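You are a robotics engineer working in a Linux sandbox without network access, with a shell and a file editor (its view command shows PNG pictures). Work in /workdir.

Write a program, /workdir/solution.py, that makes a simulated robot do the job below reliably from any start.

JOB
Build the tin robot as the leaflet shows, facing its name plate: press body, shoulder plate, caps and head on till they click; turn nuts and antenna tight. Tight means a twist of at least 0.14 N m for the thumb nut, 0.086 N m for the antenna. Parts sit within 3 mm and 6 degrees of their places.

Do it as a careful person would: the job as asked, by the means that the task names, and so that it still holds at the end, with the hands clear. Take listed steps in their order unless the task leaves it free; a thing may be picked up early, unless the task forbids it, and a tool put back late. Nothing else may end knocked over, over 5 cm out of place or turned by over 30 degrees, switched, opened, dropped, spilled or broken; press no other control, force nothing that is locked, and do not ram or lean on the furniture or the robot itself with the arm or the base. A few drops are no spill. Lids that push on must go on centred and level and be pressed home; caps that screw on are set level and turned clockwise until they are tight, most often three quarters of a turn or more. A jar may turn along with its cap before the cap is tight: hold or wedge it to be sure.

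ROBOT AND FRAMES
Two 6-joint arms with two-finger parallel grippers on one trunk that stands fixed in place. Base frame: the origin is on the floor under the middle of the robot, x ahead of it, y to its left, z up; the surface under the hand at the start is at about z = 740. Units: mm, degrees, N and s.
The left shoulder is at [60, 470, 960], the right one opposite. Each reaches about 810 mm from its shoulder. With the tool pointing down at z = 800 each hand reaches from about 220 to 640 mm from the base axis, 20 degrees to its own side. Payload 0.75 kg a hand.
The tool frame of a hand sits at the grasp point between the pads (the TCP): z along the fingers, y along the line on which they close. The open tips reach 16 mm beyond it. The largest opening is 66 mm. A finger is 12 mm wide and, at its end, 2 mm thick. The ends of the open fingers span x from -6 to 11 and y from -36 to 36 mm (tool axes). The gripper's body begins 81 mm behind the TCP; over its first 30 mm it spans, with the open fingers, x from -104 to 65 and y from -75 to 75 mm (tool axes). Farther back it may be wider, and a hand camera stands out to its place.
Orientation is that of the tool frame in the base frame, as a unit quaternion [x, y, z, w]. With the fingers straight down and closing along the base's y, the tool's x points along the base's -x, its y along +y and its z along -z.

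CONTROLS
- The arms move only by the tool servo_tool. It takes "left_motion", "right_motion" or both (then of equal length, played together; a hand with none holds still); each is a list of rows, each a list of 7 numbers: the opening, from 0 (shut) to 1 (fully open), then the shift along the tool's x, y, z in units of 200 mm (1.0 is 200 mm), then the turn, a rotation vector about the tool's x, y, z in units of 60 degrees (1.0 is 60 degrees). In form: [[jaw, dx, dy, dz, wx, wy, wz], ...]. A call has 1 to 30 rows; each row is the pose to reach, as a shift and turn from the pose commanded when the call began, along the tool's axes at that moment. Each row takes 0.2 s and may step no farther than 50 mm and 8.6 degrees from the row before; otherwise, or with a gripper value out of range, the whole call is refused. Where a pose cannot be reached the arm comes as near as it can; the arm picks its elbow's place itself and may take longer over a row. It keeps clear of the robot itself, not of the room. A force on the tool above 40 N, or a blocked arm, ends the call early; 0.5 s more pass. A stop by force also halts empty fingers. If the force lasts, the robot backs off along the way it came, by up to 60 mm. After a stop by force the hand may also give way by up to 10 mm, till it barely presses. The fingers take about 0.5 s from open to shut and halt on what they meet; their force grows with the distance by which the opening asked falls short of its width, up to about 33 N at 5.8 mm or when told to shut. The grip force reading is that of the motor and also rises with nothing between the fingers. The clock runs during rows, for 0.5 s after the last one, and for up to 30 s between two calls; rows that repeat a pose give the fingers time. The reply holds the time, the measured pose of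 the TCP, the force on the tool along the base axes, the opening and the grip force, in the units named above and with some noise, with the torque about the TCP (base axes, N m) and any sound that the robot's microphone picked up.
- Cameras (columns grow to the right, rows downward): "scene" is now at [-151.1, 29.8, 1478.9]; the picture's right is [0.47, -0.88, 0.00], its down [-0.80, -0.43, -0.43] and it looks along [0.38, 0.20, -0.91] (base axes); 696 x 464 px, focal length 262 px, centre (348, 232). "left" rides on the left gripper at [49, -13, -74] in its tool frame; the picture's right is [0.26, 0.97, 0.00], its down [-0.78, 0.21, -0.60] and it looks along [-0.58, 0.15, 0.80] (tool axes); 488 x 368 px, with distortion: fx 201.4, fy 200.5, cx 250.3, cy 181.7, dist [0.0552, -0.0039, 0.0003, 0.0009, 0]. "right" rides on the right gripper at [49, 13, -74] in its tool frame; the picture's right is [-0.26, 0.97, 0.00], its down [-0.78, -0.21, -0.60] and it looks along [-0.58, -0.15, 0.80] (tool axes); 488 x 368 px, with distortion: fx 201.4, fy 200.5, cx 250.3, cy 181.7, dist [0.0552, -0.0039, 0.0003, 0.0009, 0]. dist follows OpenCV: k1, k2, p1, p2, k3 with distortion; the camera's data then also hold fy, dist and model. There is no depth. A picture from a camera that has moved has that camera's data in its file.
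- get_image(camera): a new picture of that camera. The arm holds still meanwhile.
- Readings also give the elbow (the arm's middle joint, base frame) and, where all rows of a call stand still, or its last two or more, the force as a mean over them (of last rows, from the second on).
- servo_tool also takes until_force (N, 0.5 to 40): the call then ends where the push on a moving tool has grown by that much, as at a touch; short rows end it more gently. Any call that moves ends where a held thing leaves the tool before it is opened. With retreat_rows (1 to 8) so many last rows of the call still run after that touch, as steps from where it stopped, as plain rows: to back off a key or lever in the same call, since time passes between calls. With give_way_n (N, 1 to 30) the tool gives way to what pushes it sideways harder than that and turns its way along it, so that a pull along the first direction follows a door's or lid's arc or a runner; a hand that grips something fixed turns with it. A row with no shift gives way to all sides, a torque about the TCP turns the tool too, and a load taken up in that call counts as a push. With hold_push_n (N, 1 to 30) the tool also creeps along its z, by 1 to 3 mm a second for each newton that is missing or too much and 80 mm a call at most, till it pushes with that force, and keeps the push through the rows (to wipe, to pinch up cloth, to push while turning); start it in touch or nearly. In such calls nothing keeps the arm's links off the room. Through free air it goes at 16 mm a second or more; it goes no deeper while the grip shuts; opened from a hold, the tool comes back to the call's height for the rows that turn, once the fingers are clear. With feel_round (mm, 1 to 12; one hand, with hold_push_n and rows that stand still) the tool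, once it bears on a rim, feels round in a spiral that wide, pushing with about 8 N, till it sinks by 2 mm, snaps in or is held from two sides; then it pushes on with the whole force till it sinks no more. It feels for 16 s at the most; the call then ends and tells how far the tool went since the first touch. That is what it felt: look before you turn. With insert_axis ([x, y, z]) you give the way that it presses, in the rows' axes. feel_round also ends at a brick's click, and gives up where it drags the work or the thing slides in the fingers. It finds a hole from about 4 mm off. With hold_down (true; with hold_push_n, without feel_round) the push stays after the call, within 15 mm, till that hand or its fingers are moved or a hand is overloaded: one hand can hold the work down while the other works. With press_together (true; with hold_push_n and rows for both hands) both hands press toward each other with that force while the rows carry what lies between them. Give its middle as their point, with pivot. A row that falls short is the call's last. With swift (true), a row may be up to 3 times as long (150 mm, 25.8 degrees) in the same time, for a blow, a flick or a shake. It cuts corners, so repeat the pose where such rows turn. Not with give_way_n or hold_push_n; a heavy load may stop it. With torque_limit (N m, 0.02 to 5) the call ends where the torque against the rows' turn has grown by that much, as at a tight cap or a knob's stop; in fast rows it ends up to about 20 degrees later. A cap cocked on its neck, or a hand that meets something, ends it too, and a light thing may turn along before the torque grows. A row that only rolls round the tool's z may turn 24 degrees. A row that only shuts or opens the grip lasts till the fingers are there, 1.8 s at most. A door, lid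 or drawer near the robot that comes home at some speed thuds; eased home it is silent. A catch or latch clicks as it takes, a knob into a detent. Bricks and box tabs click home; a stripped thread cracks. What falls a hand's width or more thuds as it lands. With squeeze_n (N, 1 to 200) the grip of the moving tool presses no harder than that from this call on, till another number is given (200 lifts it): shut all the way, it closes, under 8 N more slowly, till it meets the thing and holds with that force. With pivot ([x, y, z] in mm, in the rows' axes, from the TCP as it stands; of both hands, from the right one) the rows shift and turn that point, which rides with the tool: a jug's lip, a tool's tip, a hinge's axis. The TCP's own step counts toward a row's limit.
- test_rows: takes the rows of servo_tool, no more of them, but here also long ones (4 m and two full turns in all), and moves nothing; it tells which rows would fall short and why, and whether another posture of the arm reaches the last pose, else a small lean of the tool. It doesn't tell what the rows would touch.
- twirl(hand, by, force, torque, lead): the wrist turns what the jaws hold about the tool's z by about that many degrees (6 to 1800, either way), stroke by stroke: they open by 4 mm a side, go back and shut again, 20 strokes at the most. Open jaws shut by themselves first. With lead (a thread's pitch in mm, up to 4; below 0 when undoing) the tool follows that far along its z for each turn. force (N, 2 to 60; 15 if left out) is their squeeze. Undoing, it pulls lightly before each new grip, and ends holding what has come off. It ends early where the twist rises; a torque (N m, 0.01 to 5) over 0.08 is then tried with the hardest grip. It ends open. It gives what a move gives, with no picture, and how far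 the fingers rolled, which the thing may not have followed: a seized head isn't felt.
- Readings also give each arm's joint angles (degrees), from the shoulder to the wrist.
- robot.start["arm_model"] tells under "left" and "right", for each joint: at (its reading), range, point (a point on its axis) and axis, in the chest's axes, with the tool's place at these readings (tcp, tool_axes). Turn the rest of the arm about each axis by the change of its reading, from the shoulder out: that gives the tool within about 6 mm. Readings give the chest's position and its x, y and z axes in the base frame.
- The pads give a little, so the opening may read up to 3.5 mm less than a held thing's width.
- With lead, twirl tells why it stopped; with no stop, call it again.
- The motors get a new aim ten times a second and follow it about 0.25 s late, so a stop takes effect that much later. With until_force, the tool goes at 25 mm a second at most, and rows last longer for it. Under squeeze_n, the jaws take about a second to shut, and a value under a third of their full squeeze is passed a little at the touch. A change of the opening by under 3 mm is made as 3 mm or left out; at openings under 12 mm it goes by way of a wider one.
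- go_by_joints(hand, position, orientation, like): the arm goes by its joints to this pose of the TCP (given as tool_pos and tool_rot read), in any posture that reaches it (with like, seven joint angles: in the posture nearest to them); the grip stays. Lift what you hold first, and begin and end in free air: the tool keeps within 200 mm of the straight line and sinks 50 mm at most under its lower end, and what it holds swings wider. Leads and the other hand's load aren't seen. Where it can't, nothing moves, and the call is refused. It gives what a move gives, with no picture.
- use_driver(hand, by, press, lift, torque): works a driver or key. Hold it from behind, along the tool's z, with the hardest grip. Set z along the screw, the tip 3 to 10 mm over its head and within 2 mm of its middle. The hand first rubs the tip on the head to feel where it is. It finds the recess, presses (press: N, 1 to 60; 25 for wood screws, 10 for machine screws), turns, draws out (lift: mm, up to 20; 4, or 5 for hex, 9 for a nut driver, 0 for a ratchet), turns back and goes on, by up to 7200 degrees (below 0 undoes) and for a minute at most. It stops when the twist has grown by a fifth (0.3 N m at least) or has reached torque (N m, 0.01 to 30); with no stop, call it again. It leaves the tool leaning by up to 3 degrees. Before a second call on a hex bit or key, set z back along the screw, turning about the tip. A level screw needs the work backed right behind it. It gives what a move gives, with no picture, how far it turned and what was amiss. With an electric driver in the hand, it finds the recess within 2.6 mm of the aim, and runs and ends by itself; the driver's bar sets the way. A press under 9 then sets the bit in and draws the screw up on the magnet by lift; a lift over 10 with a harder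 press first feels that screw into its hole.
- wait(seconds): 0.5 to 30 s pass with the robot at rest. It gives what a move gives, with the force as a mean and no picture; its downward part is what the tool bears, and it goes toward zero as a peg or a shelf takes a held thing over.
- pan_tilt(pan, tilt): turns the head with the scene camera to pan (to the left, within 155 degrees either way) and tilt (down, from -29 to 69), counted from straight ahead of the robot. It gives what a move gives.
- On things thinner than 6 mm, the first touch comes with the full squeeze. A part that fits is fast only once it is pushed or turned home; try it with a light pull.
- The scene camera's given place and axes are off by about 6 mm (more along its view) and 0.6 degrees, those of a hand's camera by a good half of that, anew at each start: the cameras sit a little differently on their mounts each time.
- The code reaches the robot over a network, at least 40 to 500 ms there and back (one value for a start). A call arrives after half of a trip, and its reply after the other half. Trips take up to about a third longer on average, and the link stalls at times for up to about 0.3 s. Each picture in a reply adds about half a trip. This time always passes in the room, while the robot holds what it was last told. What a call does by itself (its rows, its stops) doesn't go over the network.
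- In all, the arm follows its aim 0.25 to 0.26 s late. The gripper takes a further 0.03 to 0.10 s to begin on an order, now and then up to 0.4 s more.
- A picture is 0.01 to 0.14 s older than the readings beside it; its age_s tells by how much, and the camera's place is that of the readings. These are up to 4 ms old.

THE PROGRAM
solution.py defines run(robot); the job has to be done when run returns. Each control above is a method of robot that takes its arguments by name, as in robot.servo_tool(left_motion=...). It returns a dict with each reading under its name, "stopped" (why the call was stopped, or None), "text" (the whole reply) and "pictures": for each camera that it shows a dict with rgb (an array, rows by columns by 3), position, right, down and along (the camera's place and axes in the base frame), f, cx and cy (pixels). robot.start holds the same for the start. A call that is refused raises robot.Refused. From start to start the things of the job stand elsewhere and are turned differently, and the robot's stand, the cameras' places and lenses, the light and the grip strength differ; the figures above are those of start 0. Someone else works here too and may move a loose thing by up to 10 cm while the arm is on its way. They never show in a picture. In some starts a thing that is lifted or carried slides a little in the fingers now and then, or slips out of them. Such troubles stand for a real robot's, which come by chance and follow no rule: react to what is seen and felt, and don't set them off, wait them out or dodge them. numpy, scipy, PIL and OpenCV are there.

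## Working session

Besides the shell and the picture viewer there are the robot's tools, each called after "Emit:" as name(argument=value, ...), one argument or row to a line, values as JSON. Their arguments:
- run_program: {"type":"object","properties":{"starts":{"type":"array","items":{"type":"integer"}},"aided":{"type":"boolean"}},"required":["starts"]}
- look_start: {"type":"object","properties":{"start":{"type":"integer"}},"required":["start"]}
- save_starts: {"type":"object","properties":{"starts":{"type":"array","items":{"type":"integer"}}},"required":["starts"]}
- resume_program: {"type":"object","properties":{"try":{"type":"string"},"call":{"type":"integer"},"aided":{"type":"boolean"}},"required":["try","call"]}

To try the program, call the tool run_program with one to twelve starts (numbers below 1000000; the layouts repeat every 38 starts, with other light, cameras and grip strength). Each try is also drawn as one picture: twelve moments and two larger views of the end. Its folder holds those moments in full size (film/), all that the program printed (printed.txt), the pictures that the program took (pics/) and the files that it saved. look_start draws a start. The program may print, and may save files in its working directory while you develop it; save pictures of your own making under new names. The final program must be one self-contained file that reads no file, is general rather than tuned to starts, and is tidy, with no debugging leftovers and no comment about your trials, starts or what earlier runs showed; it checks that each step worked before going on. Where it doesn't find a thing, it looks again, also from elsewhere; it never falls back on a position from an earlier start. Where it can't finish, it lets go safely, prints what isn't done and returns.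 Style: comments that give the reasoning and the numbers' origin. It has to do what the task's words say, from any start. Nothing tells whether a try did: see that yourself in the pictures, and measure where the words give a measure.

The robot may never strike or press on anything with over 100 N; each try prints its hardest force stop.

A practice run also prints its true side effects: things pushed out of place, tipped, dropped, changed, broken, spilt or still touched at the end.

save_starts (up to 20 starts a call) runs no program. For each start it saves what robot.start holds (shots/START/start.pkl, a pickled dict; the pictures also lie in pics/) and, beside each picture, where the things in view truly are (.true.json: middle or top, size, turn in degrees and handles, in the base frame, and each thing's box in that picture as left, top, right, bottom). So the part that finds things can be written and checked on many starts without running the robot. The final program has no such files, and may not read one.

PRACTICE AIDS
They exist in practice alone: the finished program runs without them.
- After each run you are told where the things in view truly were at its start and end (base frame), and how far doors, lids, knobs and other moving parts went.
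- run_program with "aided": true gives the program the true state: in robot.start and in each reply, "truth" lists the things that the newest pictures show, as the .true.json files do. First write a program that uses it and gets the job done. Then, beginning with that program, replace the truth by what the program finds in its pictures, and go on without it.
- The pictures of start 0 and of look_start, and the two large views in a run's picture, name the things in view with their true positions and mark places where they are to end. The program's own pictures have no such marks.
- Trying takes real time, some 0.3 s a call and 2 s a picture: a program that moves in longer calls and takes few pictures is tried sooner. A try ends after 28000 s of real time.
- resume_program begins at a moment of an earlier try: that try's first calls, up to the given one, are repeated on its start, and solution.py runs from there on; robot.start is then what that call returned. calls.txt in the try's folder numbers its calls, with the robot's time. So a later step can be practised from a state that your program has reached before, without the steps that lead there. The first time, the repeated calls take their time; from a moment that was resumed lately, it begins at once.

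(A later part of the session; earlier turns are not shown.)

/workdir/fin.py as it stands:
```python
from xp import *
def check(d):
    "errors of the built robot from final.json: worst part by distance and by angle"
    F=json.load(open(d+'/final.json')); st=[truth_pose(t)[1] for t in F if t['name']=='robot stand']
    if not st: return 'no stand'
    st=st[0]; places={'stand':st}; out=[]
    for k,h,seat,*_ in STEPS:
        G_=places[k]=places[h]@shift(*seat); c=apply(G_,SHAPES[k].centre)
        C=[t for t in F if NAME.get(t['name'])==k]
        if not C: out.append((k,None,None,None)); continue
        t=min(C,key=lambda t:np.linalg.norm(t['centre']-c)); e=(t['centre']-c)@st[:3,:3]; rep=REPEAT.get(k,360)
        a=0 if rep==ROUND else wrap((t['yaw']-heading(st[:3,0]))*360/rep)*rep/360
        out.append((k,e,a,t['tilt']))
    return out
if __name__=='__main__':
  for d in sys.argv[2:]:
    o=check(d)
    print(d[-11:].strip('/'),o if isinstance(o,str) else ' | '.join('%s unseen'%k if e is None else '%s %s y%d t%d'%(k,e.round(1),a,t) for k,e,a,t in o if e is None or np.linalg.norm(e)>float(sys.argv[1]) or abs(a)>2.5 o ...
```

```bash
cd /workdir; cat xp.py; cat sm.sh; ls runs/067_start72 | grep -v ov_ | tr '\n' ' '
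```

```text
# helpers for experiments
import dev
from dev import *
import pickle as _p
class G: every={}; n=0; t0=time.time(); quiet=False
def note(*a):
    if not G.quiet: open('out.txt','a').write('%d '%G.n+' '.join('%.2f'%x if isinstance(x,float) else str(x) for x in a)+'\n')
def note_joints(arm):
    if G.quiet: return
    import re
    T,ax,pt=arm.linkage.frames(arm.q); M=np.array(eval(re.search(arm.side+r'_ft_torque: (\[.*?\])',arm.text).group(1)))
    tau=np.cross(ax,T[:3,3]-pt)@arm.force/1000+ax@M
    open('joints.txt','a').write(' '.join('%.3f'%x for x in np.r_[G.n,arm.side=='left',arm.sure,arm.q,arm.aim,arm.lean,tau])+'\n')
def note_fit(sc,viewers,views,parts,found,seen,jump):
    if G.quiet: return
    note('    fit',''.join(v.side[0] for v in viewers),' '.join('%s %.2f/%d'%(p.kind,found[p],seen[p]) for p in parts),'jump %.1f'%jump)
    for v,S in zip(viewers,views): cv2.imwrite('ov_%04d%s.jpg'%(G.n,v.side[0]),overlay(S,2,False))
def note_drafts(view,blob,best):
    note('    blob',len(blob),view.ground(blob.mean(0),12)[0][:2].round(),' | '.join('%s %s %d g%d q%.2f l%d'%(d.part.kind,'xyz'[np.abs(d.rest[2,:3]).argmax()]+'+-'[int(d.rest[2,:3].sum()<0)],heading((d.P@inv(d.rest))[:3,0]),d.gain,d.quality,d.lead) for d in sorted(best,key=lambda d:-d.lead)[:3]))
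def note_error(e):
    if not isinstance(e,Trouble):
        import traceback; note('EXCEPTION',traceback.format_exc())
def note_view(sc,arm,point):
    if not G.quiet: sc.truth=sc.robot.truth; save(sc,'view',point)
def note_stage(sc,tag):
    if G.quiet: return
    sc.truth=sc.robot.truth; save(sc,tag)
    k=tag.split()[-1]
    if sc.truth and tag.startswith('done'):
        for cam in ('left',): 
            note('   truth',[(np.round(to_step(inv(truth_pose(st)[1])@truth_pose(t)[1]),1).tolist()) for st in sc.truth if st['name']=='robot stand' for t in sc.truth if NAME.get(t['name'])==k and t['foot_top_z'][0]>750])
def report(sc):
    seen={}
    def grab(cam):
        sc.robot.get_image(camera=cam)
        for t in sc.robot.truth or []: seen[t['name'],tuple(np.round(t['centre']))]=t
    grab('scene'); st=sc.built('stand')
    for arm,yaw,z in ((sc.left,0,200),(sc.right,0,200)):
        p=st.T[:3,3]+z*Z; f=heading(p-arm.linkage.shoulder)
        for pitch,d in product((45,30,60),(200,240,280)):
            q=arm.posture(sc.aimed(arm,p,downward(p,f+yaw,pitch),d,(0,-.5)))
            if q is not None and sc.gaps(arm,arm.balls(q),sc.obstacles()).min()>15:
                sc.travel(arm,q,66); grab(arm.side); sc.park(arm); break
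    json.dump(list(seen.values()),open('final.json','w'))
for _k in ('note_error','note_stage','note','note_joints','note_fit','note_drafts','note_view'): setattr(dev,_k,globals()[_k])
class Rec:
    "wraps the robot: counts calls and logs"
    def __init__(s,robot,n0=0): s.r=robot; s.start=robot.start; s.Refused=robot.Refused; G.n=n0; s.truth=robot.start.get('truth'); s.log=open('log.txt','a'); s.last=robot.start
    def __getattr__(s,k):
        f=getattr(s.r,k)
        def call(**kw):
            t0=time.time()
            try: r=f(**kw)
            except s.Refused as e:
                note('REFUSED',k,e); raise
            G.n+=1; s.last=r
            if r.get('truth'):
                s.truth=r['truth']
                for t in r['truth']: G.every[t['name'],tuple(np.round(t['centre']))]=t
            t=r['text']; s.log.write('#%d %s %s real %.1f\n%s\n'%(G.n,k,{a:(b if 'motion' not in a else len(b)) for a,b in kw.items()},time.time()-t0,t if k!='get_image' else '')); s.log.flush()
            extra=[l for l in t.split('\n') if l and k!='get_image' and not l.startswith(('time_s','left_','right_','chest','head pan','left joints allow','right joints allow'))]
            if extra: note('  >>',k,' | '.join(extra)[:400])
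            return r
        return call
class _P(_p.Pickler):
    def persistent_id(s,o):
        if isinstance(o,Rec): return 'robot'
        if o is Finder.UNKNOWN: return 'unknown'
        if isinstance(o,Shape):
            for k,v in SHAPES.items():
                if o is v: return 'shape:'+k
        if isinstance(o,Grip):
            for k,v in GRIPS.items():
                if o in v: return 'grip:%s:%d'%(k,v.index(o))
class _U(_p.Unpickler):
    def persistent_load(s,i): return s.robot if i=='robot' else Finder.UNKNOWN if i=='unknown' else SHAPES[i[6:]] if i[0]=='s' else GRIPS[i.split(':')[1]][int(i.split(':')[2])]
def save(obj,tag='',point=None):
    obj.point=point
    for a in obj.arms: a.picture.maps={}
    _P(open('ck_%d.pkl'%G.n,'wb')).dump((G.n,obj)); note('CHECKPOINT',tag,'real %.0f'%(time.time()-G.t0))
def load(path,robot=None):
    u=_U(open('/workdir/runs/'+path,'rb')); u.robot=robot; G.n,obj=u.load()
    new=[Step(*s) for s in STEPS]
    for a,b in zip(getattr(obj,'steps',[]),new):
        a.__dict__.update({k:v for k,v in b.__dict__.items() if k not in('part','spin','done','begun')}); a.__dict__.setdefault('begun',False)
    for a in obj.arms: a.__dict__.setdefault('clicked',False); a.__dict__.setdefault('calls',0); a.__dict__.setdefault('stops',0); a.picture.maps={}
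    if hasattr(obj.left,'grasp') and not hasattr(obj.left.grasp.grip,'flat'): obj.left.grasp.grip.flat=False; obj.left.grasp.grip.short=0
    for p in obj.kit: p.__dict__.setdefault('ups',RESTS[p.kind][:1]); p.__dict__.setdefault('doubted',False); p.__dict__.setdefault('misses',0); p.__dict__.setdefault('whence',np.zeros(3))
    return obj
def stub(sc,things,extra=()):
    for n,T in [truth_pose(t) for t in things if t['name'] in NAME]+list(extra):
        if n not in('key','panel'): sc.lay(Part(n),T)
def hull(pts): return ConvexHull(np.array(pts,float)).equations
class Aided(Builder):
    def seek(s,arm,part):
        c=[truth_pose(t)[1] for t in s.robot.truth if NAME.get(t['name'])==part.kind]
        note('SEEK',part.kind,len(c))
        if c and part.host is None: s.lay(part,min(c,key=lambda T:np.linalg.norm(T[:3,3]-part.T[:3,3])))
        s.fit([arm],[part],(12,8,4,2),30)
def setup4(robot):
    sc=Aided(robot); R=lambda k,up,x,y,yaw:(k,shift(x,y)@turn(Z,yaw)@resting(SHAPES[k],np.array(up,float)))
    things=json.load(open('/workdir/shots/4/pics/000_scene.true.json'))['things']
    stub(sc,things,[R('shoulder',Z,328.4,-37.9,65),R('head',Y,364+3,-385-7,-30),R('cap',Z,534,-101,0),R('cap',Z,640,-215,0),R('antenna',Y,594,-110,66),R('rack',Z,635.3,361.8,-84)])
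    rack=sc.parts[-1]
    for n,T in [truth_pose(t) for t in things]:
        if n in('key','panel'): sc.put(Part(n),rack,inv(rack.T)@T,[1,.5,.5,2,1,1])
    sc.parts[0].built=True
    sc.fixtures=[(shift(712,156,740),LEAFLET)]; sc.table=hull([(270,-620),(270,790),(980,790),(980,-620)])
    sc.steps=[Step(*s) for s in STEPS]
    return sc
def nearest(sc,step):
    step.part=min((p for p in sc.parts if p.kind==step.kind and not p.built),key=lambda p:np.linalg.norm(p.centre-sc.left.linkage.shoulder))
def do(sc,k):
    step=sc.steps[k]; nearest(sc,step); sc.fetch(step.part,sc.final_grasps(step)); save(sc,'held %d %s'%(k,step.kind))
    v=sc.put_on(step); save(sc,'in %d'%k)
    if step.finish=='screw': sc.screw(step)
    else:
        if step.finish=='press': sc.press(step)
        sc.leave(step,v)
    save(sc,'done %d %s'%(k,step.kind))
def why(sc,arm,part,g,P=None,obs=None):
    P=part.T if P is None else P; T=sc.tool_for(P,g); q=arm.posture(T)
    if q is None: return 'ik'
    way=[q]+[arm.posture(U,q,2.0) for U in (T@shift(0,0,-20),T@shift(0,0,-sc.BACK),raised(T,30))]
    if any(p is None for p in way): return 'ik2'
    b=np.concatenate([arm.balls(p,g.gape) for p in way[:3]])
    o=['low %.1f self %.1f'%(b[:,2].min()-740,part.shape.gaps(apply(inv(P),b[:,:3]),b[:,3]).min())]
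    for p in sc.parts:
        d=p.shape.gaps(apply(inv(p.T),b[:,:3]),b[:,3]).min()
        if d<6 and p is not part: o.append('%s %.1f'%(p.kind,d))
    o.append('fix %.1f'%min(s.gaps(apply(inv(U),b[:,:3]),b[:,3]).min() for U,s in sc.fixtures)); o.append('tab %.1f'%(b[:,2]-b[:,3]-740)[b[:,3]>=5].min())
    return ' '.join(o)
def why_seat(sc,step,g):
    arm=sc.left; out=[]
    for spin in range(0,360,max(REPEAT.get(step.kind,360),90)):
        way=[arm.posture(sc.goal(step,d,spin)@g.H,None,3.) for d in (step.gates[0]+20,step.gates[0],step.gates[0]/2,0)]
        if any(q is None for q in way): out.append('ik'); continue
        b=np.concatenate([arm.balls(q,g.grip.width+6) for q in way])
        out.append(str([(p.kind,round(float(d),1)) for p in sc.parts if p is not step.part for d in [p.shape.gaps(apply(inv(p.T),b[:,:3]),b[:,3]).min()] if d<4]))
    return out
def dry(sc,verbose=True):
    fin=lambda g:g.grip.final and not g.tilt; moves=0; fails=[]; t0=time.time()
    site=sc.choose_site(); st=sc.built('stand'); cor=sc.corridor(st.T[:2,3],site)
    if np.linalg.norm(site-st.T[:2,3])>=25:
        for p in sc.loose():
            if sc.within(p,cor):
                try: a,g,P=sc.next_move(p,[g for g in grasps(p.kind) if fin(g)],cor); sc.lay(p,P); moves+=1
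                except Trouble as e: fails.append('clear '+p.kind)
        sc.lay(st,shift(*(site-st.T[:2,3]))@st.T)
    clear=moves
    for step in sc.steps:
        nearest(sc,step); t=time.time(); f=sc.final_grasps(step); p=step.part
        try:
            for n in range(5):
                a,g,P=sc.next_move(p,f)
                if verbose: print(step.kind,a.side,g.grip.centre,g.spin,g.tilt,p.centre,P is not None and P[:3,3],'%.1f'%(time.time()-t))
                if P is None: break
                sc.lay(p,P); moves+=1
            else: fails.append('loop '+p.kind)
        except Trouble as e:
            fails.append(p.kind)
            if verbose:
                print(e,p.centre,time.time()-t)
                for g in grasps(p.kind):
                    if (g.tilt==0 or p.T[2,2]<.5 and abs(g.tilt) in (40,50)) and g.spin%180==0 and verbose>1: print('    ',g.grip.centre,g.spin,g.tilt,[why(sc,a,p,g) for a in sc.arms],why_seat(sc,step,g) if g.tilt==0 else '')
        sc.put(p,sc.built(step.host),step.seat,np.ones(6)); p.built=True
    return site,clear,moves,fails,round(time.time()-t0)
def tr(robot,name,sc=None):
    robot.get_image(camera='right'); 
    note('TRUTH',[(t['centre'],t['yaw'],t['tilt'],t['foot_top_z']) for t in robot.truth if name in t['name']])
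#!/bin/bash
# summary of a batch
for d in /workdir/runs/$1_start*; do echo "== $(basename $d) $(grep -c 'CHECKPOINT done' $d/out.txt) steps; scrubs $(grep -c ' scrub 0.50' $d/out.txt) moves $(grep -c ' move ' $d/out.txt) real $(grep 'CHECKPOINT end' $d/out.txt | awk '{print $NF}')"
grep -h "TROUBLE\|EXCEPTION\| gone \|too wide\|nudged\|hunch\|shadowed\|REFUSED\|thud\|crack" $d/out.txt | sed 's/  */ /g; s/ real [0-9]*//; s/CHECKPOINT //' | cut -c1-130 | head -${2:-12}; grep -h "could not\|not clearly\|Giving" $d/printed.txt | cut -c1-100; [ -f $d/final.json ] && python /workdir/fin.py 2.3 $d | cut -c1-300; done
calls.txt ck_10.pkl ck_111.pkl ck_118.pkl ck_12.pkl ck_14.pkl ck_140.pkl ck_149.pkl ck_16.pkl ck_168.pkl ck_176.pkl ck_18.pkl ck_192.pkl ck_21.pkl ck_211.pkl ck_23.pkl ck_231.pkl ck_239.pkl ck_25.pkl ck_276.pkl ck_28.pkl ck_280.pkl ck_290.pkl ck_292.pkl ck_298.pkl ck_30.pkl ck_32.pkl ck_35.pkl ck_364.pkl ck_37.pkl ck_372.pkl ck_39.pkl ck_41.pkl ck_439.pkl ck_44.pkl ck_447.pkl ck_46.pkl ck_467.pkl ck_475.pkl ck_48.pkl ck_496.pkl ck_50.pkl ck_504.pkl ck_52.pkl ck_539.pkl ck_54.pkl ck_546.pkl ck_566.pkl ck_58.pkl ck_589.pkl ck_60.pkl ck_616.pkl ck_62.pkl ck_638.pkl ck_657.pkl ck_679.pkl ck_695.pkl ck_717.pkl ck_739.pkl ck_761.pkl ck_779.pkl ck_8.pkl ck_801.pkl ck_819.pkl ck_855.pkl ck_875.pkl ck_897.pkl ck_913.pkl ck_939.pkl ck_981.pkl ck_996.pkl film film.png final.json log.txt out.txt pics printed.txt solution.py 
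```

```bash
cd /workdir; awk '$1>=496 && $1<=590' runs/067_start72/out.txt | grep -v ' blob \|stops so far' | cut -c1-220
```

```text
496 CHECKPOINT done motor real 1678
496    truth [[0.1, 9.1, 111.9, 0.0, 0.0, 0.0]]
497 move key left [2. 0. 4.] 0 -10 0 [613.35 245.4  763.49] False
500     fit l key 0.79/92 panel 0.00/0 rack 0.85/224 jump 1.5
501   grasp miss [ 0.68  2.24 -3.07 -0.2  -0.31 -0.08] [-5.5  2.2  1.6] [ 0.08  0.05 -0.1   0.07  0.02  0.08]
504     fit l key 0.72/126 jump 2.1
504   in hand [-0.53  0.05 -2.04  2.68  2.37  0.22] 2.80
504 CHECKPOINT held key real 1691
507     fit r key 0.74/76 jump 0.9
507     fit r key 0.74/76 jump 1.1
507     fit r key 0.74/77 jump 2.1
507     fit r key 0.74/75 jump 1.2
507     fit r key 0.74/76 jump 2.2
507     fit r key 0.74/77 jump 1.8
507     fit r key 0.56/76 jump 1.2
507     fit r key 0.73/77 jump 2.6
507     fit r key 0.53/76 jump 1.7
507     fit r key 0.27/79 jump 0.7
507     fit r key 0.74/77 jump 2.3
507     fit r key 0.74/76 jump 2.1
507     fit r key 0.72/77 jump 2.7
507     fit r key 0.55/76 jump 1.9
507     fit r key 0.74/76 jump 2.8
507     fit r key 0.29/75 jump 1.4
507   in hand [ 0.46  0.11 -3.07  2.47  1.31  0.15] 2.80
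509     fit l key 0.64/122 body 0.00/0 stand 0.17/1 hip 0.00/0 nut 0.00/0 motor 0.00/0 jump 1.3
509   in hand [ 0.16  0.16 -2.88  3.28  1.96  0.02] 2.80
513     fit lr key 0.65/193 body 0.81/62 stand 0.84/110 hip 0.79/69 nut 0.00/0 motor 0.00/0 jump 1.9
513   in hand [ 0.34  0.18 -3.31  3.69  1.28 -0.15] 2.80
513   lined up 43.41 [ 0.    0.41 -1.2   0.56 -0.5  -0.05] [0.37 0.5  0.43 0.71 0.51 0.28]
514   peck depth 4.2 push 6.2 [ 0.    0.4   0.21 -0.22 -0.03 -0.35] [0. 0. 0.]
515   slid 18.70 19.13 [ 0.    0.53 -0.27 -0.28 -0.02 -0.32] 4.91
516   peck depth 1.8 push 6.4 [ 0.   -0.37 -0.53  0.16 -0.35 -0.22] [0. 0. 0.]
517   twice depth 2.1 push 10.3
520     fit lr key 0.60/146 body 0.84/157 stand 0.85/71 hip 0.79/69 nut 0.00/0 motor 0.00/0 jump 1.6
520     fit lr key 0.60/143 body 0.84/157 stand 0.85/71 hip 0.79/69 nut 0.00/0 motor 0.00/0 jump 1.9
520     fit lr key 0.58/145 body 0.84/157 stand 0.85/71 hip 0.79/70 nut 0.00/0 motor 0.00/0 jump 2.9
520     fit lr key 0.60/143 body 0.84/157 stand 0.85/71 hip 0.79/69 nut 0.00/0 motor 0.00/0 jump 2.3
520     fit lr key 0.54/127 body 0.84/157 stand 0.85/71 hip 0.79/69 nut 0.00/0 motor 0.00/0 jump 2.4
520     fit lr key 0.58/145 body 0.84/157 stand 0.85/71 hip 0.79/69 nut 0.00/0 motor 0.00/0 jump 2.5
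520     fit lr key 0.55/125 body 0.84/157 stand 0.85/71 hip 0.78/69 nut 0.00/0 motor 0.00/0 jump 2.6
520     fit lr key 0.53/127 body 0.84/157 stand 0.85/71 hip 0.79/69 nut 0.00/0 motor 0.00/0 jump 3.1
520     fit lr key 0.46/127 body 0.84/159 stand 0.85/72 hip 0.79/69 nut 0.00/0 motor 0.00/0 jump 3.3
520     fit lr key 0.48/103 body 0.84/157 stand 0.85/71 hip 0.79/69 nut 0.00/0 motor 0.00/0 jump 3.3
520     fit lr key 0.61/144 body 0.84/157 stand 0.85/71 hip 0.78/69 nut 0.00/0 motor 0.00/0 jump 3.2
520     fit lr key 0.60/146 body 0.84/157 stand 0.85/71 hip 0.79/69 nut 0.00/0 motor 0.00/0 jump 1.7
520     fit lr key 0.57/141 body 0.84/157 stand 0.85/71 hip 0.79/70 nut 0.00/0 motor 0.00/0 jump 2.7
520     fit lr key 0.58/147 body 0.84/157 stand 0.85/72 hip 0.78/69 nut 0.00/0 motor 0.00/0 jump 2.6
520     fit lr key 0.59/147 body 0.84/157 stand 0.85/71 hip 0.79/69 nut 0.00/0 motor 0.00/0 jump 2.5
520     fit lr key 0.60/145 body 0.84/157 stand 0.85/71 hip 0.78/69 nut 0.00/0 motor 0.00/0 jump 3.2
520   in hand [ 0.48  0.19 -3.67  3.87  1.72 -0.22] 2.80
521   peck depth 3.9 push 5.5 [ 0.   -0.06  0.52 -0.23  0.05 -0.06] [0.   0.11 0.41]
522   slid -1.50 -0.75 [ 0.   -0.04 -0.15 -0.26  0.05 -0.03] 5.31
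524     fit lr key 0.53/60 body 0.83/532 stand 0.85/71 hip 0.78/69 nut 0.00/0 motor 0.70/139 jump 2.9
524     fit lr key 0.54/45 body 0.83/532 stand 0.85/71 hip 0.78/69 nut 0.00/0 motor 0.70/138 jump 3.1
524     fit lr key 0.54/45 body 0.83/532 stand 0.85/70 hip 0.78/69 nut 0.00/0 motor 0.70/138 jump 3.2
524     fit lr key 0.41/59 body 0.83/532 stand 0.85/71 hip 0.79/69 nut 0.00/0 motor 0.70/139 jump 3.5
524     fit lr key 0.55/46 body 0.83/532 stand 0.85/70 hip 0.79/69 nut 0.00/0 motor 0.70/139 jump 3.4
524     fit lr key 0.53/60 body 0.83/532 stand 0.85/71 hip 0.78/69 nut 0.00/0 motor 0.70/138 jump 3.4
524     fit lr key 0.43/42 body 0.83/532 stand 0.85/70 hip 0.80/68 nut 0.00/0 motor 0.70/138 jump 3.4
524     fit lr key 0.52/43 body 0.83/533 stand 0.85/70 hip 0.79/69 nut 0.00/0 motor 0.70/138 jump 3.5
524     fit lr key 0.45/29 body 0.83/532 stand 0.85/71 hip 0.78/69 nut 0.00/0 motor 0.70/138 jump 4.2
524     fit lr key 0.58/23 body 0.83/532 stand 0.85/70 hip 0.80/68 nut 0.00/0 motor 0.70/139 jump 3.7
524     fit lr key 0.53/55 body 0.83/532 stand 0.85/71 hip 0.79/69 nut 0.00/0 motor 0.70/138 jump 3.6
524     fit lr key 0.48/60 body 0.83/533 stand 0.85/71 hip 0.78/69 nut 0.00/0 motor 0.70/138 jump 3.0
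524     fit lr key 0.46/61 body 0.83/532 stand 0.85/70 hip 0.79/69 nut 0.00/0 motor 0.70/138 jump 3.3
524     fit lr key 0.54/62 body 0.83/532 stand 0.85/71 hip 0.78/69 nut 0.00/0 motor 0.70/139 jump 3.6
524     fit lr key 0.48/61 body 0.83/532 stand 0.85/70 hip 0.79/69 nut 0.00/0 motor 0.70/139 jump 3.3
524     fit lr key 0.50/65 body 0.83/532 stand 0.85/71 hip 0.79/69 nut 0.00/0 motor 0.70/138 jump 3.1
524   in hand [ 0.31  0.22 -3.92  3.62  2.9  -0.33] 2.80
524   in place -0.88 [ 0.   -0.03  0.47 -0.24  1.09 -0.21]
528     fit lr key 0.75/62 body 0.83/251 stand 0.86/72 hip 0.77/68 nut 0.00/0 motor 0.77/88 jump 2.6
528 placed key 0.75 -1.05 [ 0.   -0.39 -2.37  0.13  0.41 -0.91]
533     fit l key 0.63/34 body 0.82/161 stand 0.78/52 hip 0.67/27 nut 0.00/0 motor 0.72/66 jump 1.3
533 placed key 0.63 -0.99 [ 0.   -0.48 -2.37  0.29  0.44 -0.96]
536   nudged key -0.99 [ 0.   -0.48 -2.37  0.29  0.44 -0.96] [-5.   4.9 -1.5]
539     fit l key 0.69/34 body 0.83/61 stand 0.79/48 hip 0.68/25 nut 0.00/0 motor 0.74/38 jump 1.3
539 placed key 0.69 0.21 [ 0.   -0.3  -0.16 -0.1   0.22  0.59]
539 CHECKPOINT done key real 1826
539    truth [[57.3, 8.6, 129.0, 3.0, 0.0, 0.0]]
540 move panel left [ 0.  0. 30.] 0 0 0 [606.64 319.21 761.6 ] False
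542     fit l panel 0.83/50 rack 0.83/143 jump 5.5
543   grasp miss [-1.41 -0.42  0.55  0.14 -0.02  0.13] [ 1.  -0.1  1.8] [ 0.11  0.09 -0.11  0.15  0.   -0.03]
546     fit l panel 0.79/50 jump 0.7
546   in hand [-1.36 -0.49  1.32 -0.77  0.09  0.11] 2.80
546 CHECKPOINT held panel real 1838
549     fit r panel 0.78/92 jump 0.6
549     fit r panel 0.77/92 jump 1.5
549     fit r panel 0.77/92 jump 1.5
549     fit r panel 0.77/92 jump 2.0
549     fit r panel 0.33/103 jump 0.8
549     fit r panel 0.77/92 jump 1.2
549     fit r panel 0.51/98 jump 2.1
549     fit r panel 0.77/92 jump 2.4
549     fit r panel 0.77/92 jump 2.6
549     fit r panel 0.33/97 jump 2.6
549     fit r panel 0.77/92 jump 2.1
549     fit r panel 0.77/92 jump 2.3
549     fit r panel 0.77/93 jump 2.3
549     fit r panel 0.77/92 jump 2.7
549     fit r panel 0.42/94 jump 2.6
549     fit r panel 0.77/92 jump 2.1
549   in hand [-1.94 -0.58  1.79 -0.9   0.3   0.  ] 2.80
551     fit l panel 0.82/52 body 0.75/112 stand 0.68/75 leg 0.00/0 leg 0.00/0 hip 0.13/1 nut 0.00/0 nut 0.00/0 motor 0.72/54 key 0.34/3 jump 1.4
551   in hand [-1.56 -0.49  1.67 -0.8   0.35 -0.12] 2.80
555     fit lr panel 0.79/109 body 0.77/233 stand 0.69/85 leg 0.58/13 leg 0.53/10 hip 0.80/87 nut 0.00/0 nut 0.00/0 motor 0.74/50 key 0.78/10 jump 2.6
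555   in hand [-1.1  -0.38  0.86 -0.66 -0.08 -0.23] 2.80
555   lined up 48.48 [ 0.35  0.32  0.    0.27 -0.43 -0.07] [0.25 0.23 0.34 0.43 0.41 0.38]
556   tuck 43.91 [  3.46   1.66   0.    -0.14 -12.02  -0.25] [ 1.8 -1.4  1.4]
557   tuck 32.95 [  3.99  -0.74   0.     0.34 -12.03  -0.05] [ 2.5 -3.9  1.6]
558   tuck 23.67 [-0.13 -0.89  0.   -0.2   0.31  0.06] [ 5.7 -6.6  0.8]
559   slid 13.00 16.86 [-0.02 -1.1   0.   -0.24  0.38 -0.09] 6.31
561     fit lr panel 0.80/47 body 0.78/222 stand 0.62/90 leg 0.56/10 leg 0.46/8 hip 0.78/87 nut 0.00/0 nut 0.00/0 motor 0.71/47 key 0.79/11 jump 2.0
561   in hand [-0.82 -0.38  0.97 -0.8  -0.4  -0.26] 2.80
561   in place 17.46 [ 0.04 -0.66  0.   -0.2   0.06 -0.41]
565     fit lr panel 0.69/39 body 0.78/241 stand 0.70/78 leg 0.40/10 leg 0.49/8 hip 0.77/85 nut 0.00/0 nut 0.00/0 motor 0.72/62 key 0.23/22 jump 1.9
565 placed panel 0.69 -0.27 [-0.12  0.17  0.   -0.06  0.   -0.  ]
566 CHECKPOINT done panel real 1924
566    truth [[1.0, -16.2, 111.4, 0.0, 0.0, 0.0]]
567 move shoulder right [ 0.  0. 29.] 180 0 0 [ 609.06 -390.23  757.71] [305.  15. 740.]
571     fit r shoulder 0.73/270 jump 1.1
572   grasp miss [ 1.43  1.72 -0.24 -0.19  0.13 -0.33] [1.  0.  2.1] [ 0.04 -0.03  0.05  0.07 -0.01 -0.08]
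575     fit r shoulder 0.64/213 jump 1.4
575   in hand [-1.9   0.    0.72  0.65 -0.29 -0.39] 11.00
577     fit r shoulder 0.64/217 jump 2.3
577   in hand [-1.29 -0.23  1.27 -0.02  0.13 -0.21] 11.00
578   set down miss [-0.24  0.59  0.53  0.08 -0.03 -0.27] [ 0.5 -0.1  5.2]
580 move shoulder left [ 0.  0. 29.] 0 0 0 [304.65  15.49 757.7 ] False
584   >> servo_tool heard: thud
585     fit l shoulder 0.72/268 jump 0.5
586   grasp miss [-0.3  -1.85  0.94 -0.13  0.04  0.06] [ 0.3 -0.9  1.8] [ 0.14  0.02 -0.02  0.14 -0.11  0.07]
589     fit l shoulder 0.60/218 jump 1.1
589     fit l shoulder 0.62/218 jump 1.7
589   in hand [ 0.29 -0.1   1.82 -0.76  0.39  0.11] 11.00
589 CHECKPOINT held shoulder real 1975
```

```bash
cd /workdir; cat src/f_scene.py
```

```text
# ---------------------------------------------------------------------------
# What the program knows of the table, and how the arms move over it.
# ---------------------------------------------------------------------------

def downward(point, yaw=0.0, pitch=0.0):
    """A tool pointing down with its camera behind it as it faces `yaw`; `pitch` swings the fingers ahead."""
    return shift(*point) @ turn(Z, yaw) @ turn(Y, 180 - pitch)


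def raised(T, height):
    return shift(0, 0, height) @ T


class Part:
    """A thing on the table, in a hand or in its place; its chain leads from the base frame to it."""

    def __init__(self, kind):
        self.kind, self.shape = kind, SHAPES[kind]
        self.guess, self.links = None, []       # It has no guess while it is missing.
        self.host = None                        # The part or arm that it rides on.
        self.built = kind == 'stand'
        self.ups = RESTS[kind][:1]              # Which of its directions may be upward.
        self.doubted = False                    # Whether its place rests on one picture alone.
        self.whence = np.zeros(3)               # Where it was before it was lost.
        self.misses = 0                         # How often in a row a hand has gone for it in vain.

    @property
    def chain(self):
        host = self.host
        return ([] if host is None else [host.tool] if isinstance(host, Arm) else host.chain) + self.links

    @property
    def root(self):
        return self.host.root if isinstance(self.host, Part) else self

    @property
    def T(self):
        return follow(self.chain)[0]

    @property
    def centre(self):
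        return apply(self.T, self.shape.centre)


class Scene:
    def __init__(self, robot):
        self.robot, self.belief = robot, Belief()
        self.left, self.right = self.arms = [Arm(robot, side, self.belief) for side in ('left', 'right')]
        self.left.other, self.right.other = self.right, self.left
        self.fixtures = [(np.eye(4), DECK)]     # The poses and shapes of what is only in the way.
        self.table = None                       # The outline of the table's top, as far as it was seen.
        self.kit = [Part(kind) for kind in SHAPES for _ in range(2 if kind in TWINS else 1)]
        for part in self.kit:
            if part.kind in RACKED:
                self.put(part, self.first('rack'), shift(*RACKED[part.kind]), [1, 0.5, 0.5, 2, 1, 1])
        for arm in self.arms:
            self.place_camera(arm)

    @property
    def parts(self):
        """The parts whose places are known."""
        return [part for part in self.kit if part.root.guess]

    def first(self, kind):
        return next(part for part in self.kit if part.kind == kind)

    def put(self, part, host, T, spread, about=None):
        """Gives the part a new guess: T in the frame of its host, which is a part, an arm or None for the table.

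        The spread counts along the host's axes, and its turns are about the part's middle or the point `about`."""
        self.forget(part)
        middle = shift(*(apply(T, part.shape.centre) if about is None else about))
        part.guess = self.belief.add(Guess(middle), spread)
        part.host, part.links = host, [part.guess, inv(middle) @ T]
        if host in self.arms:
            host.held = part

    def lay(self, part, T, slack=3.0, spin=4.0):
        self.put(part, None, T, [slack, slack, 0.15, 0.1, 0.1, spin])
        part.ups = [T[2, :3]]

    def forget(self, part):
        self.belief.drop(part.guess)
        if part.host in self.arms:
            part.host.held = None
        part.guess, part.links, part.host = None, [], None

    def lose(self, part):
        """A part that fell or was struck may lie any way up."""
        part.whence = part.centre if part.guess else part.whence
        self.forget(part)
        part.ups = RESTS[part.kind]

    # Looking.

    def fingers(self, viewer, arm, weight=0.0):
        chain = [Back(viewer.mount)] + ([] if arm is viewer else [Back(viewer.tool), arm.tool])
        return [Sighting(viewer.picture, FINGERS[s], chain + [shift(0, s * arm.opening / 2, 0)], weight) for s in BOTH]

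    def place_camera(self, arm):
        """The fingers show where the hand's camera truly sits. Their long edges are easily taken for
        one another, so the fit is begun from all over the mount's scatter, and the best one is kept."""
        start, fingers, fits = self.belief.save(), self.fingers(arm, arm, 1.0), []
        for offset in product((-4, 0, 4), (-4, 0, 4), (-9, -3, 3, 9)):
            for reaches in ((14, 8, 4), (8, 4, 2)):
                self.belief.restore(start)
                arm.mount.move([*offset, 0, 0, 0])
                self.belief.fit(fingers, reaches)
                offset = arm.mount.away_from(arm.told_mount)[:3]
            fits.append((sum(finger.support for finger in fingers), self.belief.save()))
        self.belief.restore(max(fits, key=lambda fit: fit[0])[1])
        note('camera', arm.side, arm.mount.away_from(arm.told_mount), np.sort([fit[0] / 2 for fit in fits])[::-4])

    def sightings(self, viewer, wanted):
        """The wanted parts as the viewer's last picture should show them, followed by all that may hide them."""
        eye = [Back(viewer.mount), Back(viewer.tool)]
        found = [Sighting(viewer.picture, part.shape, eye + part.chain) for part in wanted]
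        found += [Sighting(viewer.picture, part.shape, eye + part.chain, 0.0) for part in self.parts if part not in wanted]
        found += [Sighting(viewer.picture, PALM, eye + [viewer.other.tool], 0.0), Sighting(viewer.picture, DECK, eye, 0.0)]
        return found + self.fingers(viewer, viewer) + self.fingers(viewer, viewer.other)

    def snap(self, viewer, parts, reach):
        """Shifts the guesses so that the parts cover the right colours, up to `reach` pixels away."""
        sightings = self.sightings(viewer, parts)
        offset, _ = best_shift(sightings, reach)
        first = sightings[0]
        chain = first.chain + [shift(*first.shape.centre)]
        T, cov = follow(chain)[0], self.belief.cov
        ray = viewer.picture.rays(viewer.picture.project(T[:3, 3]) + offset)[0]
        self.belief.pin(chain, pose(ray * np.linalg.norm(T[:3, 3]), T), [1.5, 1.5, 1.5, 99, 99, 99])
        self.belief.cov = cov

    def fit(self, viewers, parts, reaches=(6, 3, 2), search=0):
        """Fits the parts to the viewers' last pictures. Returns the share of each part's edges that was found.

        A part that isn't found must not bend the calibration, so the fit is then made again without it.
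        Of what is built, some 75 % of the edges are found if it is in its place, and 10 % if it has moved."""
        for again in (False, True):
            saved = self.belief.save()
            if search:
                self.snap(viewers[0], parts, search)
            views = [self.sightings(viewer, parts) for viewer in viewers]
            self.belief.fit([s for view in views for s in view], reaches)
            if again or not search or self.belief.jump(saved) < 6:
                break
            # So wide a jump rather means that things on the table are not where they were thought to be.
            note('  jump', self.belief.jump(saved), [part.kind for part in parts])
            self.belief.restore(saved)
            for root in {part.root for part in parts if part.root.host is None}:
                self.belief.loosen(root.guess, [10, 10, 0, 0, 0, 5])
        seen = {part: sum(view[k].seen for view in views) for k, part in enumerate(parts)}
        found = {part: sum(view[k].seen * view[k].support for view in views) / max(seen[part], 8)
                 for k, part in enumerate(parts)}
        for part in parts:
            # The side of a leg that lies mirrors the table, which hides a quarter of its edges.
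            found[part] /= 0.75 if part.kind == 'leg' and abs(part.T[2, 2]) < 0.5 else 1
        note_fit(self, viewers, views, parts, found, seen, self.belief.jump(saved))
        self.hidden = [part for part in parts if seen[part] < 8]
        built = [(seen[part], found[part]) for part in parts if part.built]
        self.robot_seen = sum(count * share for count, share in built) >= 0.33 * sum(count for count, _ in built)
        good = [part for part in parts if found[part] > FOUND or part in self.hidden]
        if len(good) < len(parts):
            self.belief.restore(saved)
            if good:
                self.belief.fit([s for viewer in viewers for s in self.sightings(viewer, good)], reaches)
        return found

    def look(self, viewers, parts, **how):
        for viewer in viewers:
            viewer.shoot()
        return self.fit(viewers, parts, **how)

    def aimed(self, arm, point, axes, distance, spot=(0, -0.2)):
        """The tool's pose with these axes that has the point in view just beyond the fingertips."""
        return pose(point - axes[:3, :3] @ apply(arm.mount.value, unit([*spot, 1]) * distance), axes)

    # Keeping clear.

    def obstacles(self, skip=()):
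        return [(part.T, part.shape) for part in self.parts
                if part not in skip and not isinstance(part.host, Arm)] + self.fixtures

    def load(self, arm):
        """The balls of what the arm holds, in the tool's axes."""
        return moved(inv(arm.T) @ arm.held.T, arm.held.shape.balls) if arm.held else np.zeros((0, 4))

    def gaps(self, arm, balls, obstacles, others=None):
        """How far each ball is from the table, the obstacles, the arm's own foot and the other arm (up to 30 mm)."""
        P, r = balls[:, :3], balls[:, 3]
        gaps = np.minimum(P[:, 2] - TABLE_Z - r, 30)
        for T, shape in obstacles:
            gaps = np.minimum(gaps, shape.gaps(apply(inv(T), P), r))
        foot = np.linalg.norm(P[:, :2] - arm.linkage.shoulder[:2], axis=1) - r - 110
        gaps = np.minimum(gaps, np.where(r < Arm.GIRTH, np.maximum(foot, P[:, 2] - r - arm.linkage.shoulder[2] - 50), 30))
        if others is None:
            others = np.r_[arm.other.balls(), moved(arm.other.T, self.load(arm.other))]
        if len(others):
            # The robot refuses moves that bring its arms within some 20 mm of each other.
            gaps = np.minimum(gaps, (cdist(P, others[:, :3]) - others[:, 3]).min(1) - r - 20)
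        return gaps

    def free(self, arm, corners, obstacles, margin, ends=(0, -1)):
        """Whether a path of readings keeps the margin clear of everything, or as much as its given ends allow."""
        path = [corners[0]]
        for a, b in zip(corners, corners[1:]):
            path += list(np.linspace(a, b, 2 + int((np.abs(b - a) * [10, 10, 7, 4, 4, 2]).sum() / 14))[1:])
        load, opening = self.load(arm), max(arm.opening, arm.jaw)
        balls = np.array([np.r_[arm.balls(q, opening), moved(arm.tool.at(q)[0], load)] for q in path])
        gaps = self.gaps(arm, balls.reshape(-1, 4), obstacles).reshape(len(path), -1)
        wanted = np.full(gaps.shape, margin)
        for end in ends:
            away = np.linalg.norm(balls[..., :3] - balls[end, :, :3], axis=2)
            wanted = np.minimum(wanted, gaps[end].min() - 1.5 + 0.12 * away)
        return (gaps >= wanted).all()

    def exits(self, arm, q, height, obstacles, margin):
        """Yields free ways from q up to a height: straight up, toward the shoulder or out to a side."""
        T = arm.tool.at(q)[0]
        inward = heading(arm.linkage.shoulder - T[:3, 3])
        asides = [shift(*(turn(Z, inward + angle)[:3, 0] * length)) for angle, length in (
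            (0, 0), (0, 50), (90, 60), (-90, 60), (180, 60), (0, 120), (60, 130), (-60, 130), (0, 220))]
        if arm.held and height > T[2, 3]:
            # What falls may bounce by half its height, so a load only goes up away from the table's edge, if it can.
            options = [shift(*(turn(Z, angle)[:3, 0] * length)) for length in (0, 50, 100, 150) for angle in range(0, 360, 30)]
            asides[:0] = islice((aside for aside in options[11:] if self.beyond_table((aside @ T)[:2, 3]) < (TABLE_Z - height) * 0.6), 8)
        for aside in asides:
            low, top = (arm.posture(aside @ raised(T, max(z - T[2, 3], 0)), q, 1.0) for z in (0, height))
            for way in ([q, top], [q, low, top]):
                if all(p is not None for p in way) and self.free(arm, way, obstacles, margin, [0]):
                    yield way
                    break

    def route(self, arm, goal):
        """The lowest free path: a part that slips has the least way to fall."""
        obstacles = self.obstacles()
        for margin in (15.0, 7.0):
            if self.free(arm, [arm.q, goal], obstacles, margin):
                return [goal]
            for height in (815, 860, 910, 970, 1040, 1120):
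                ups, downs = (list(islice(self.exits(arm, q, height, obstacles, margin), 3)) for q in (arm.q, goal))
                for up, down in product(ups, downs):
                    if self.free(arm, [up[-1], down[-1]], obstacles, margin):
                        return up[1:] + down[::-1]
        return None

    def travel(self, arm, goal, jaw=None):
        """Takes the arm through free air to these readings; the other arm makes way if need be."""
        if goal is None:
            raise Trouble('a place is out of reach of the %s arm' % arm.side)
        # Each call counts from the one before, so the command drifts: by a millimetre in ten calls.
        if not arm.sure or arm.calls > 10 and not arm.held:
            arm.regain_aim()
        corners = self.route(arm, goal)
        if corners is None and not self.parked(arm.other) and not arm.other.held:
            self.park(arm.other)
            corners = self.route(arm, goal)
        if corners is None:
            raise Trouble('no free way was found for the %s arm' % arm.side)
        aims, last = [], arm.q
        for q in corners:
            if np.abs(q - last).max() > 0.2 or q is goal:
                # The arm follows 0.25 s late; a repeated row keeps it from cutting the corner.
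                aims += arm.lead([q], last) * (1 if q is goal else 2)
                last = q
        arm.play(aims, jaw)

    def rest_posture(self, arm):
        """High up and on the arm's own side, with the wrist rolled as it is."""
        inward = -np.sign(arm.linkage.shoulder[1])
        return np.array([arm.linkage.sign * inward * 10, -12, 100, 0, 85, arm.q[5]])

    def parked(self, arm):
        return np.abs(arm.q - self.rest_posture(arm)).max() < 4

    def park(self, arm):
        if not self.parked(arm):
            goal = self.rest_posture(arm)
            if self.route(arm, goal) is None:
                raise Trouble('the %s arm has no free way out' % arm.side)
            self.travel(arm, goal)

    def watch(self, viewer, point, subjects, worker_postures=()):
        """Brings the viewer's camera to where it sees the most of the subjects from the side, clear of the other arm."""
        worker, obstacles = viewer.other, self.obstacles()
        others = np.concatenate([worker.balls(q) for q in [worker.q, *worker_postures]]
                                + [moved(worker.T, self.load(worker))])
        facing = heading(point - viewer.linkage.shoulder)
        sightings = [s for s in self.sightings(viewer, subjects) if s.chain[1:2] and isinstance(s.chain[1], Back)]
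        places = [follow(s.chain[2:])[0] for s in sightings]
        own, options = self.fingers(viewer, viewer), []
        for yaw in facing + np.arange(-75, 76, 15):
            for pitch in (45, 30, 15, 60):
                for distance in (190, 215, 240, 280):
                    T = self.aimed(viewer, point, downward(point, yaw, pitch), distance)
                    q = viewer.posture(T)
                    if q is None or self.gaps(viewer, viewer.balls(q), obstacles, others).min() < 12:
                        continue
                    for s, place in zip(sightings, places):
                        s.chain = [inv(T @ viewer.mount.value) @ place]
                    lay_out(sightings + own, 5)
                    merit = np.sqrt([s.weights.sum() for s in sightings[:len(subjects)]]).prod() ** (1 / len(subjects))
                    options.append((merit * (1 - np.abs(q - viewer.q).sum() / 3000), q))
                    break
        for _, q in sorted(options, key=lambda option: -option[0])[:4]:
            if self.route(viewer, q) is not None:
                self.travel(viewer, q, Arm.FULL)
                return True
        return False
```

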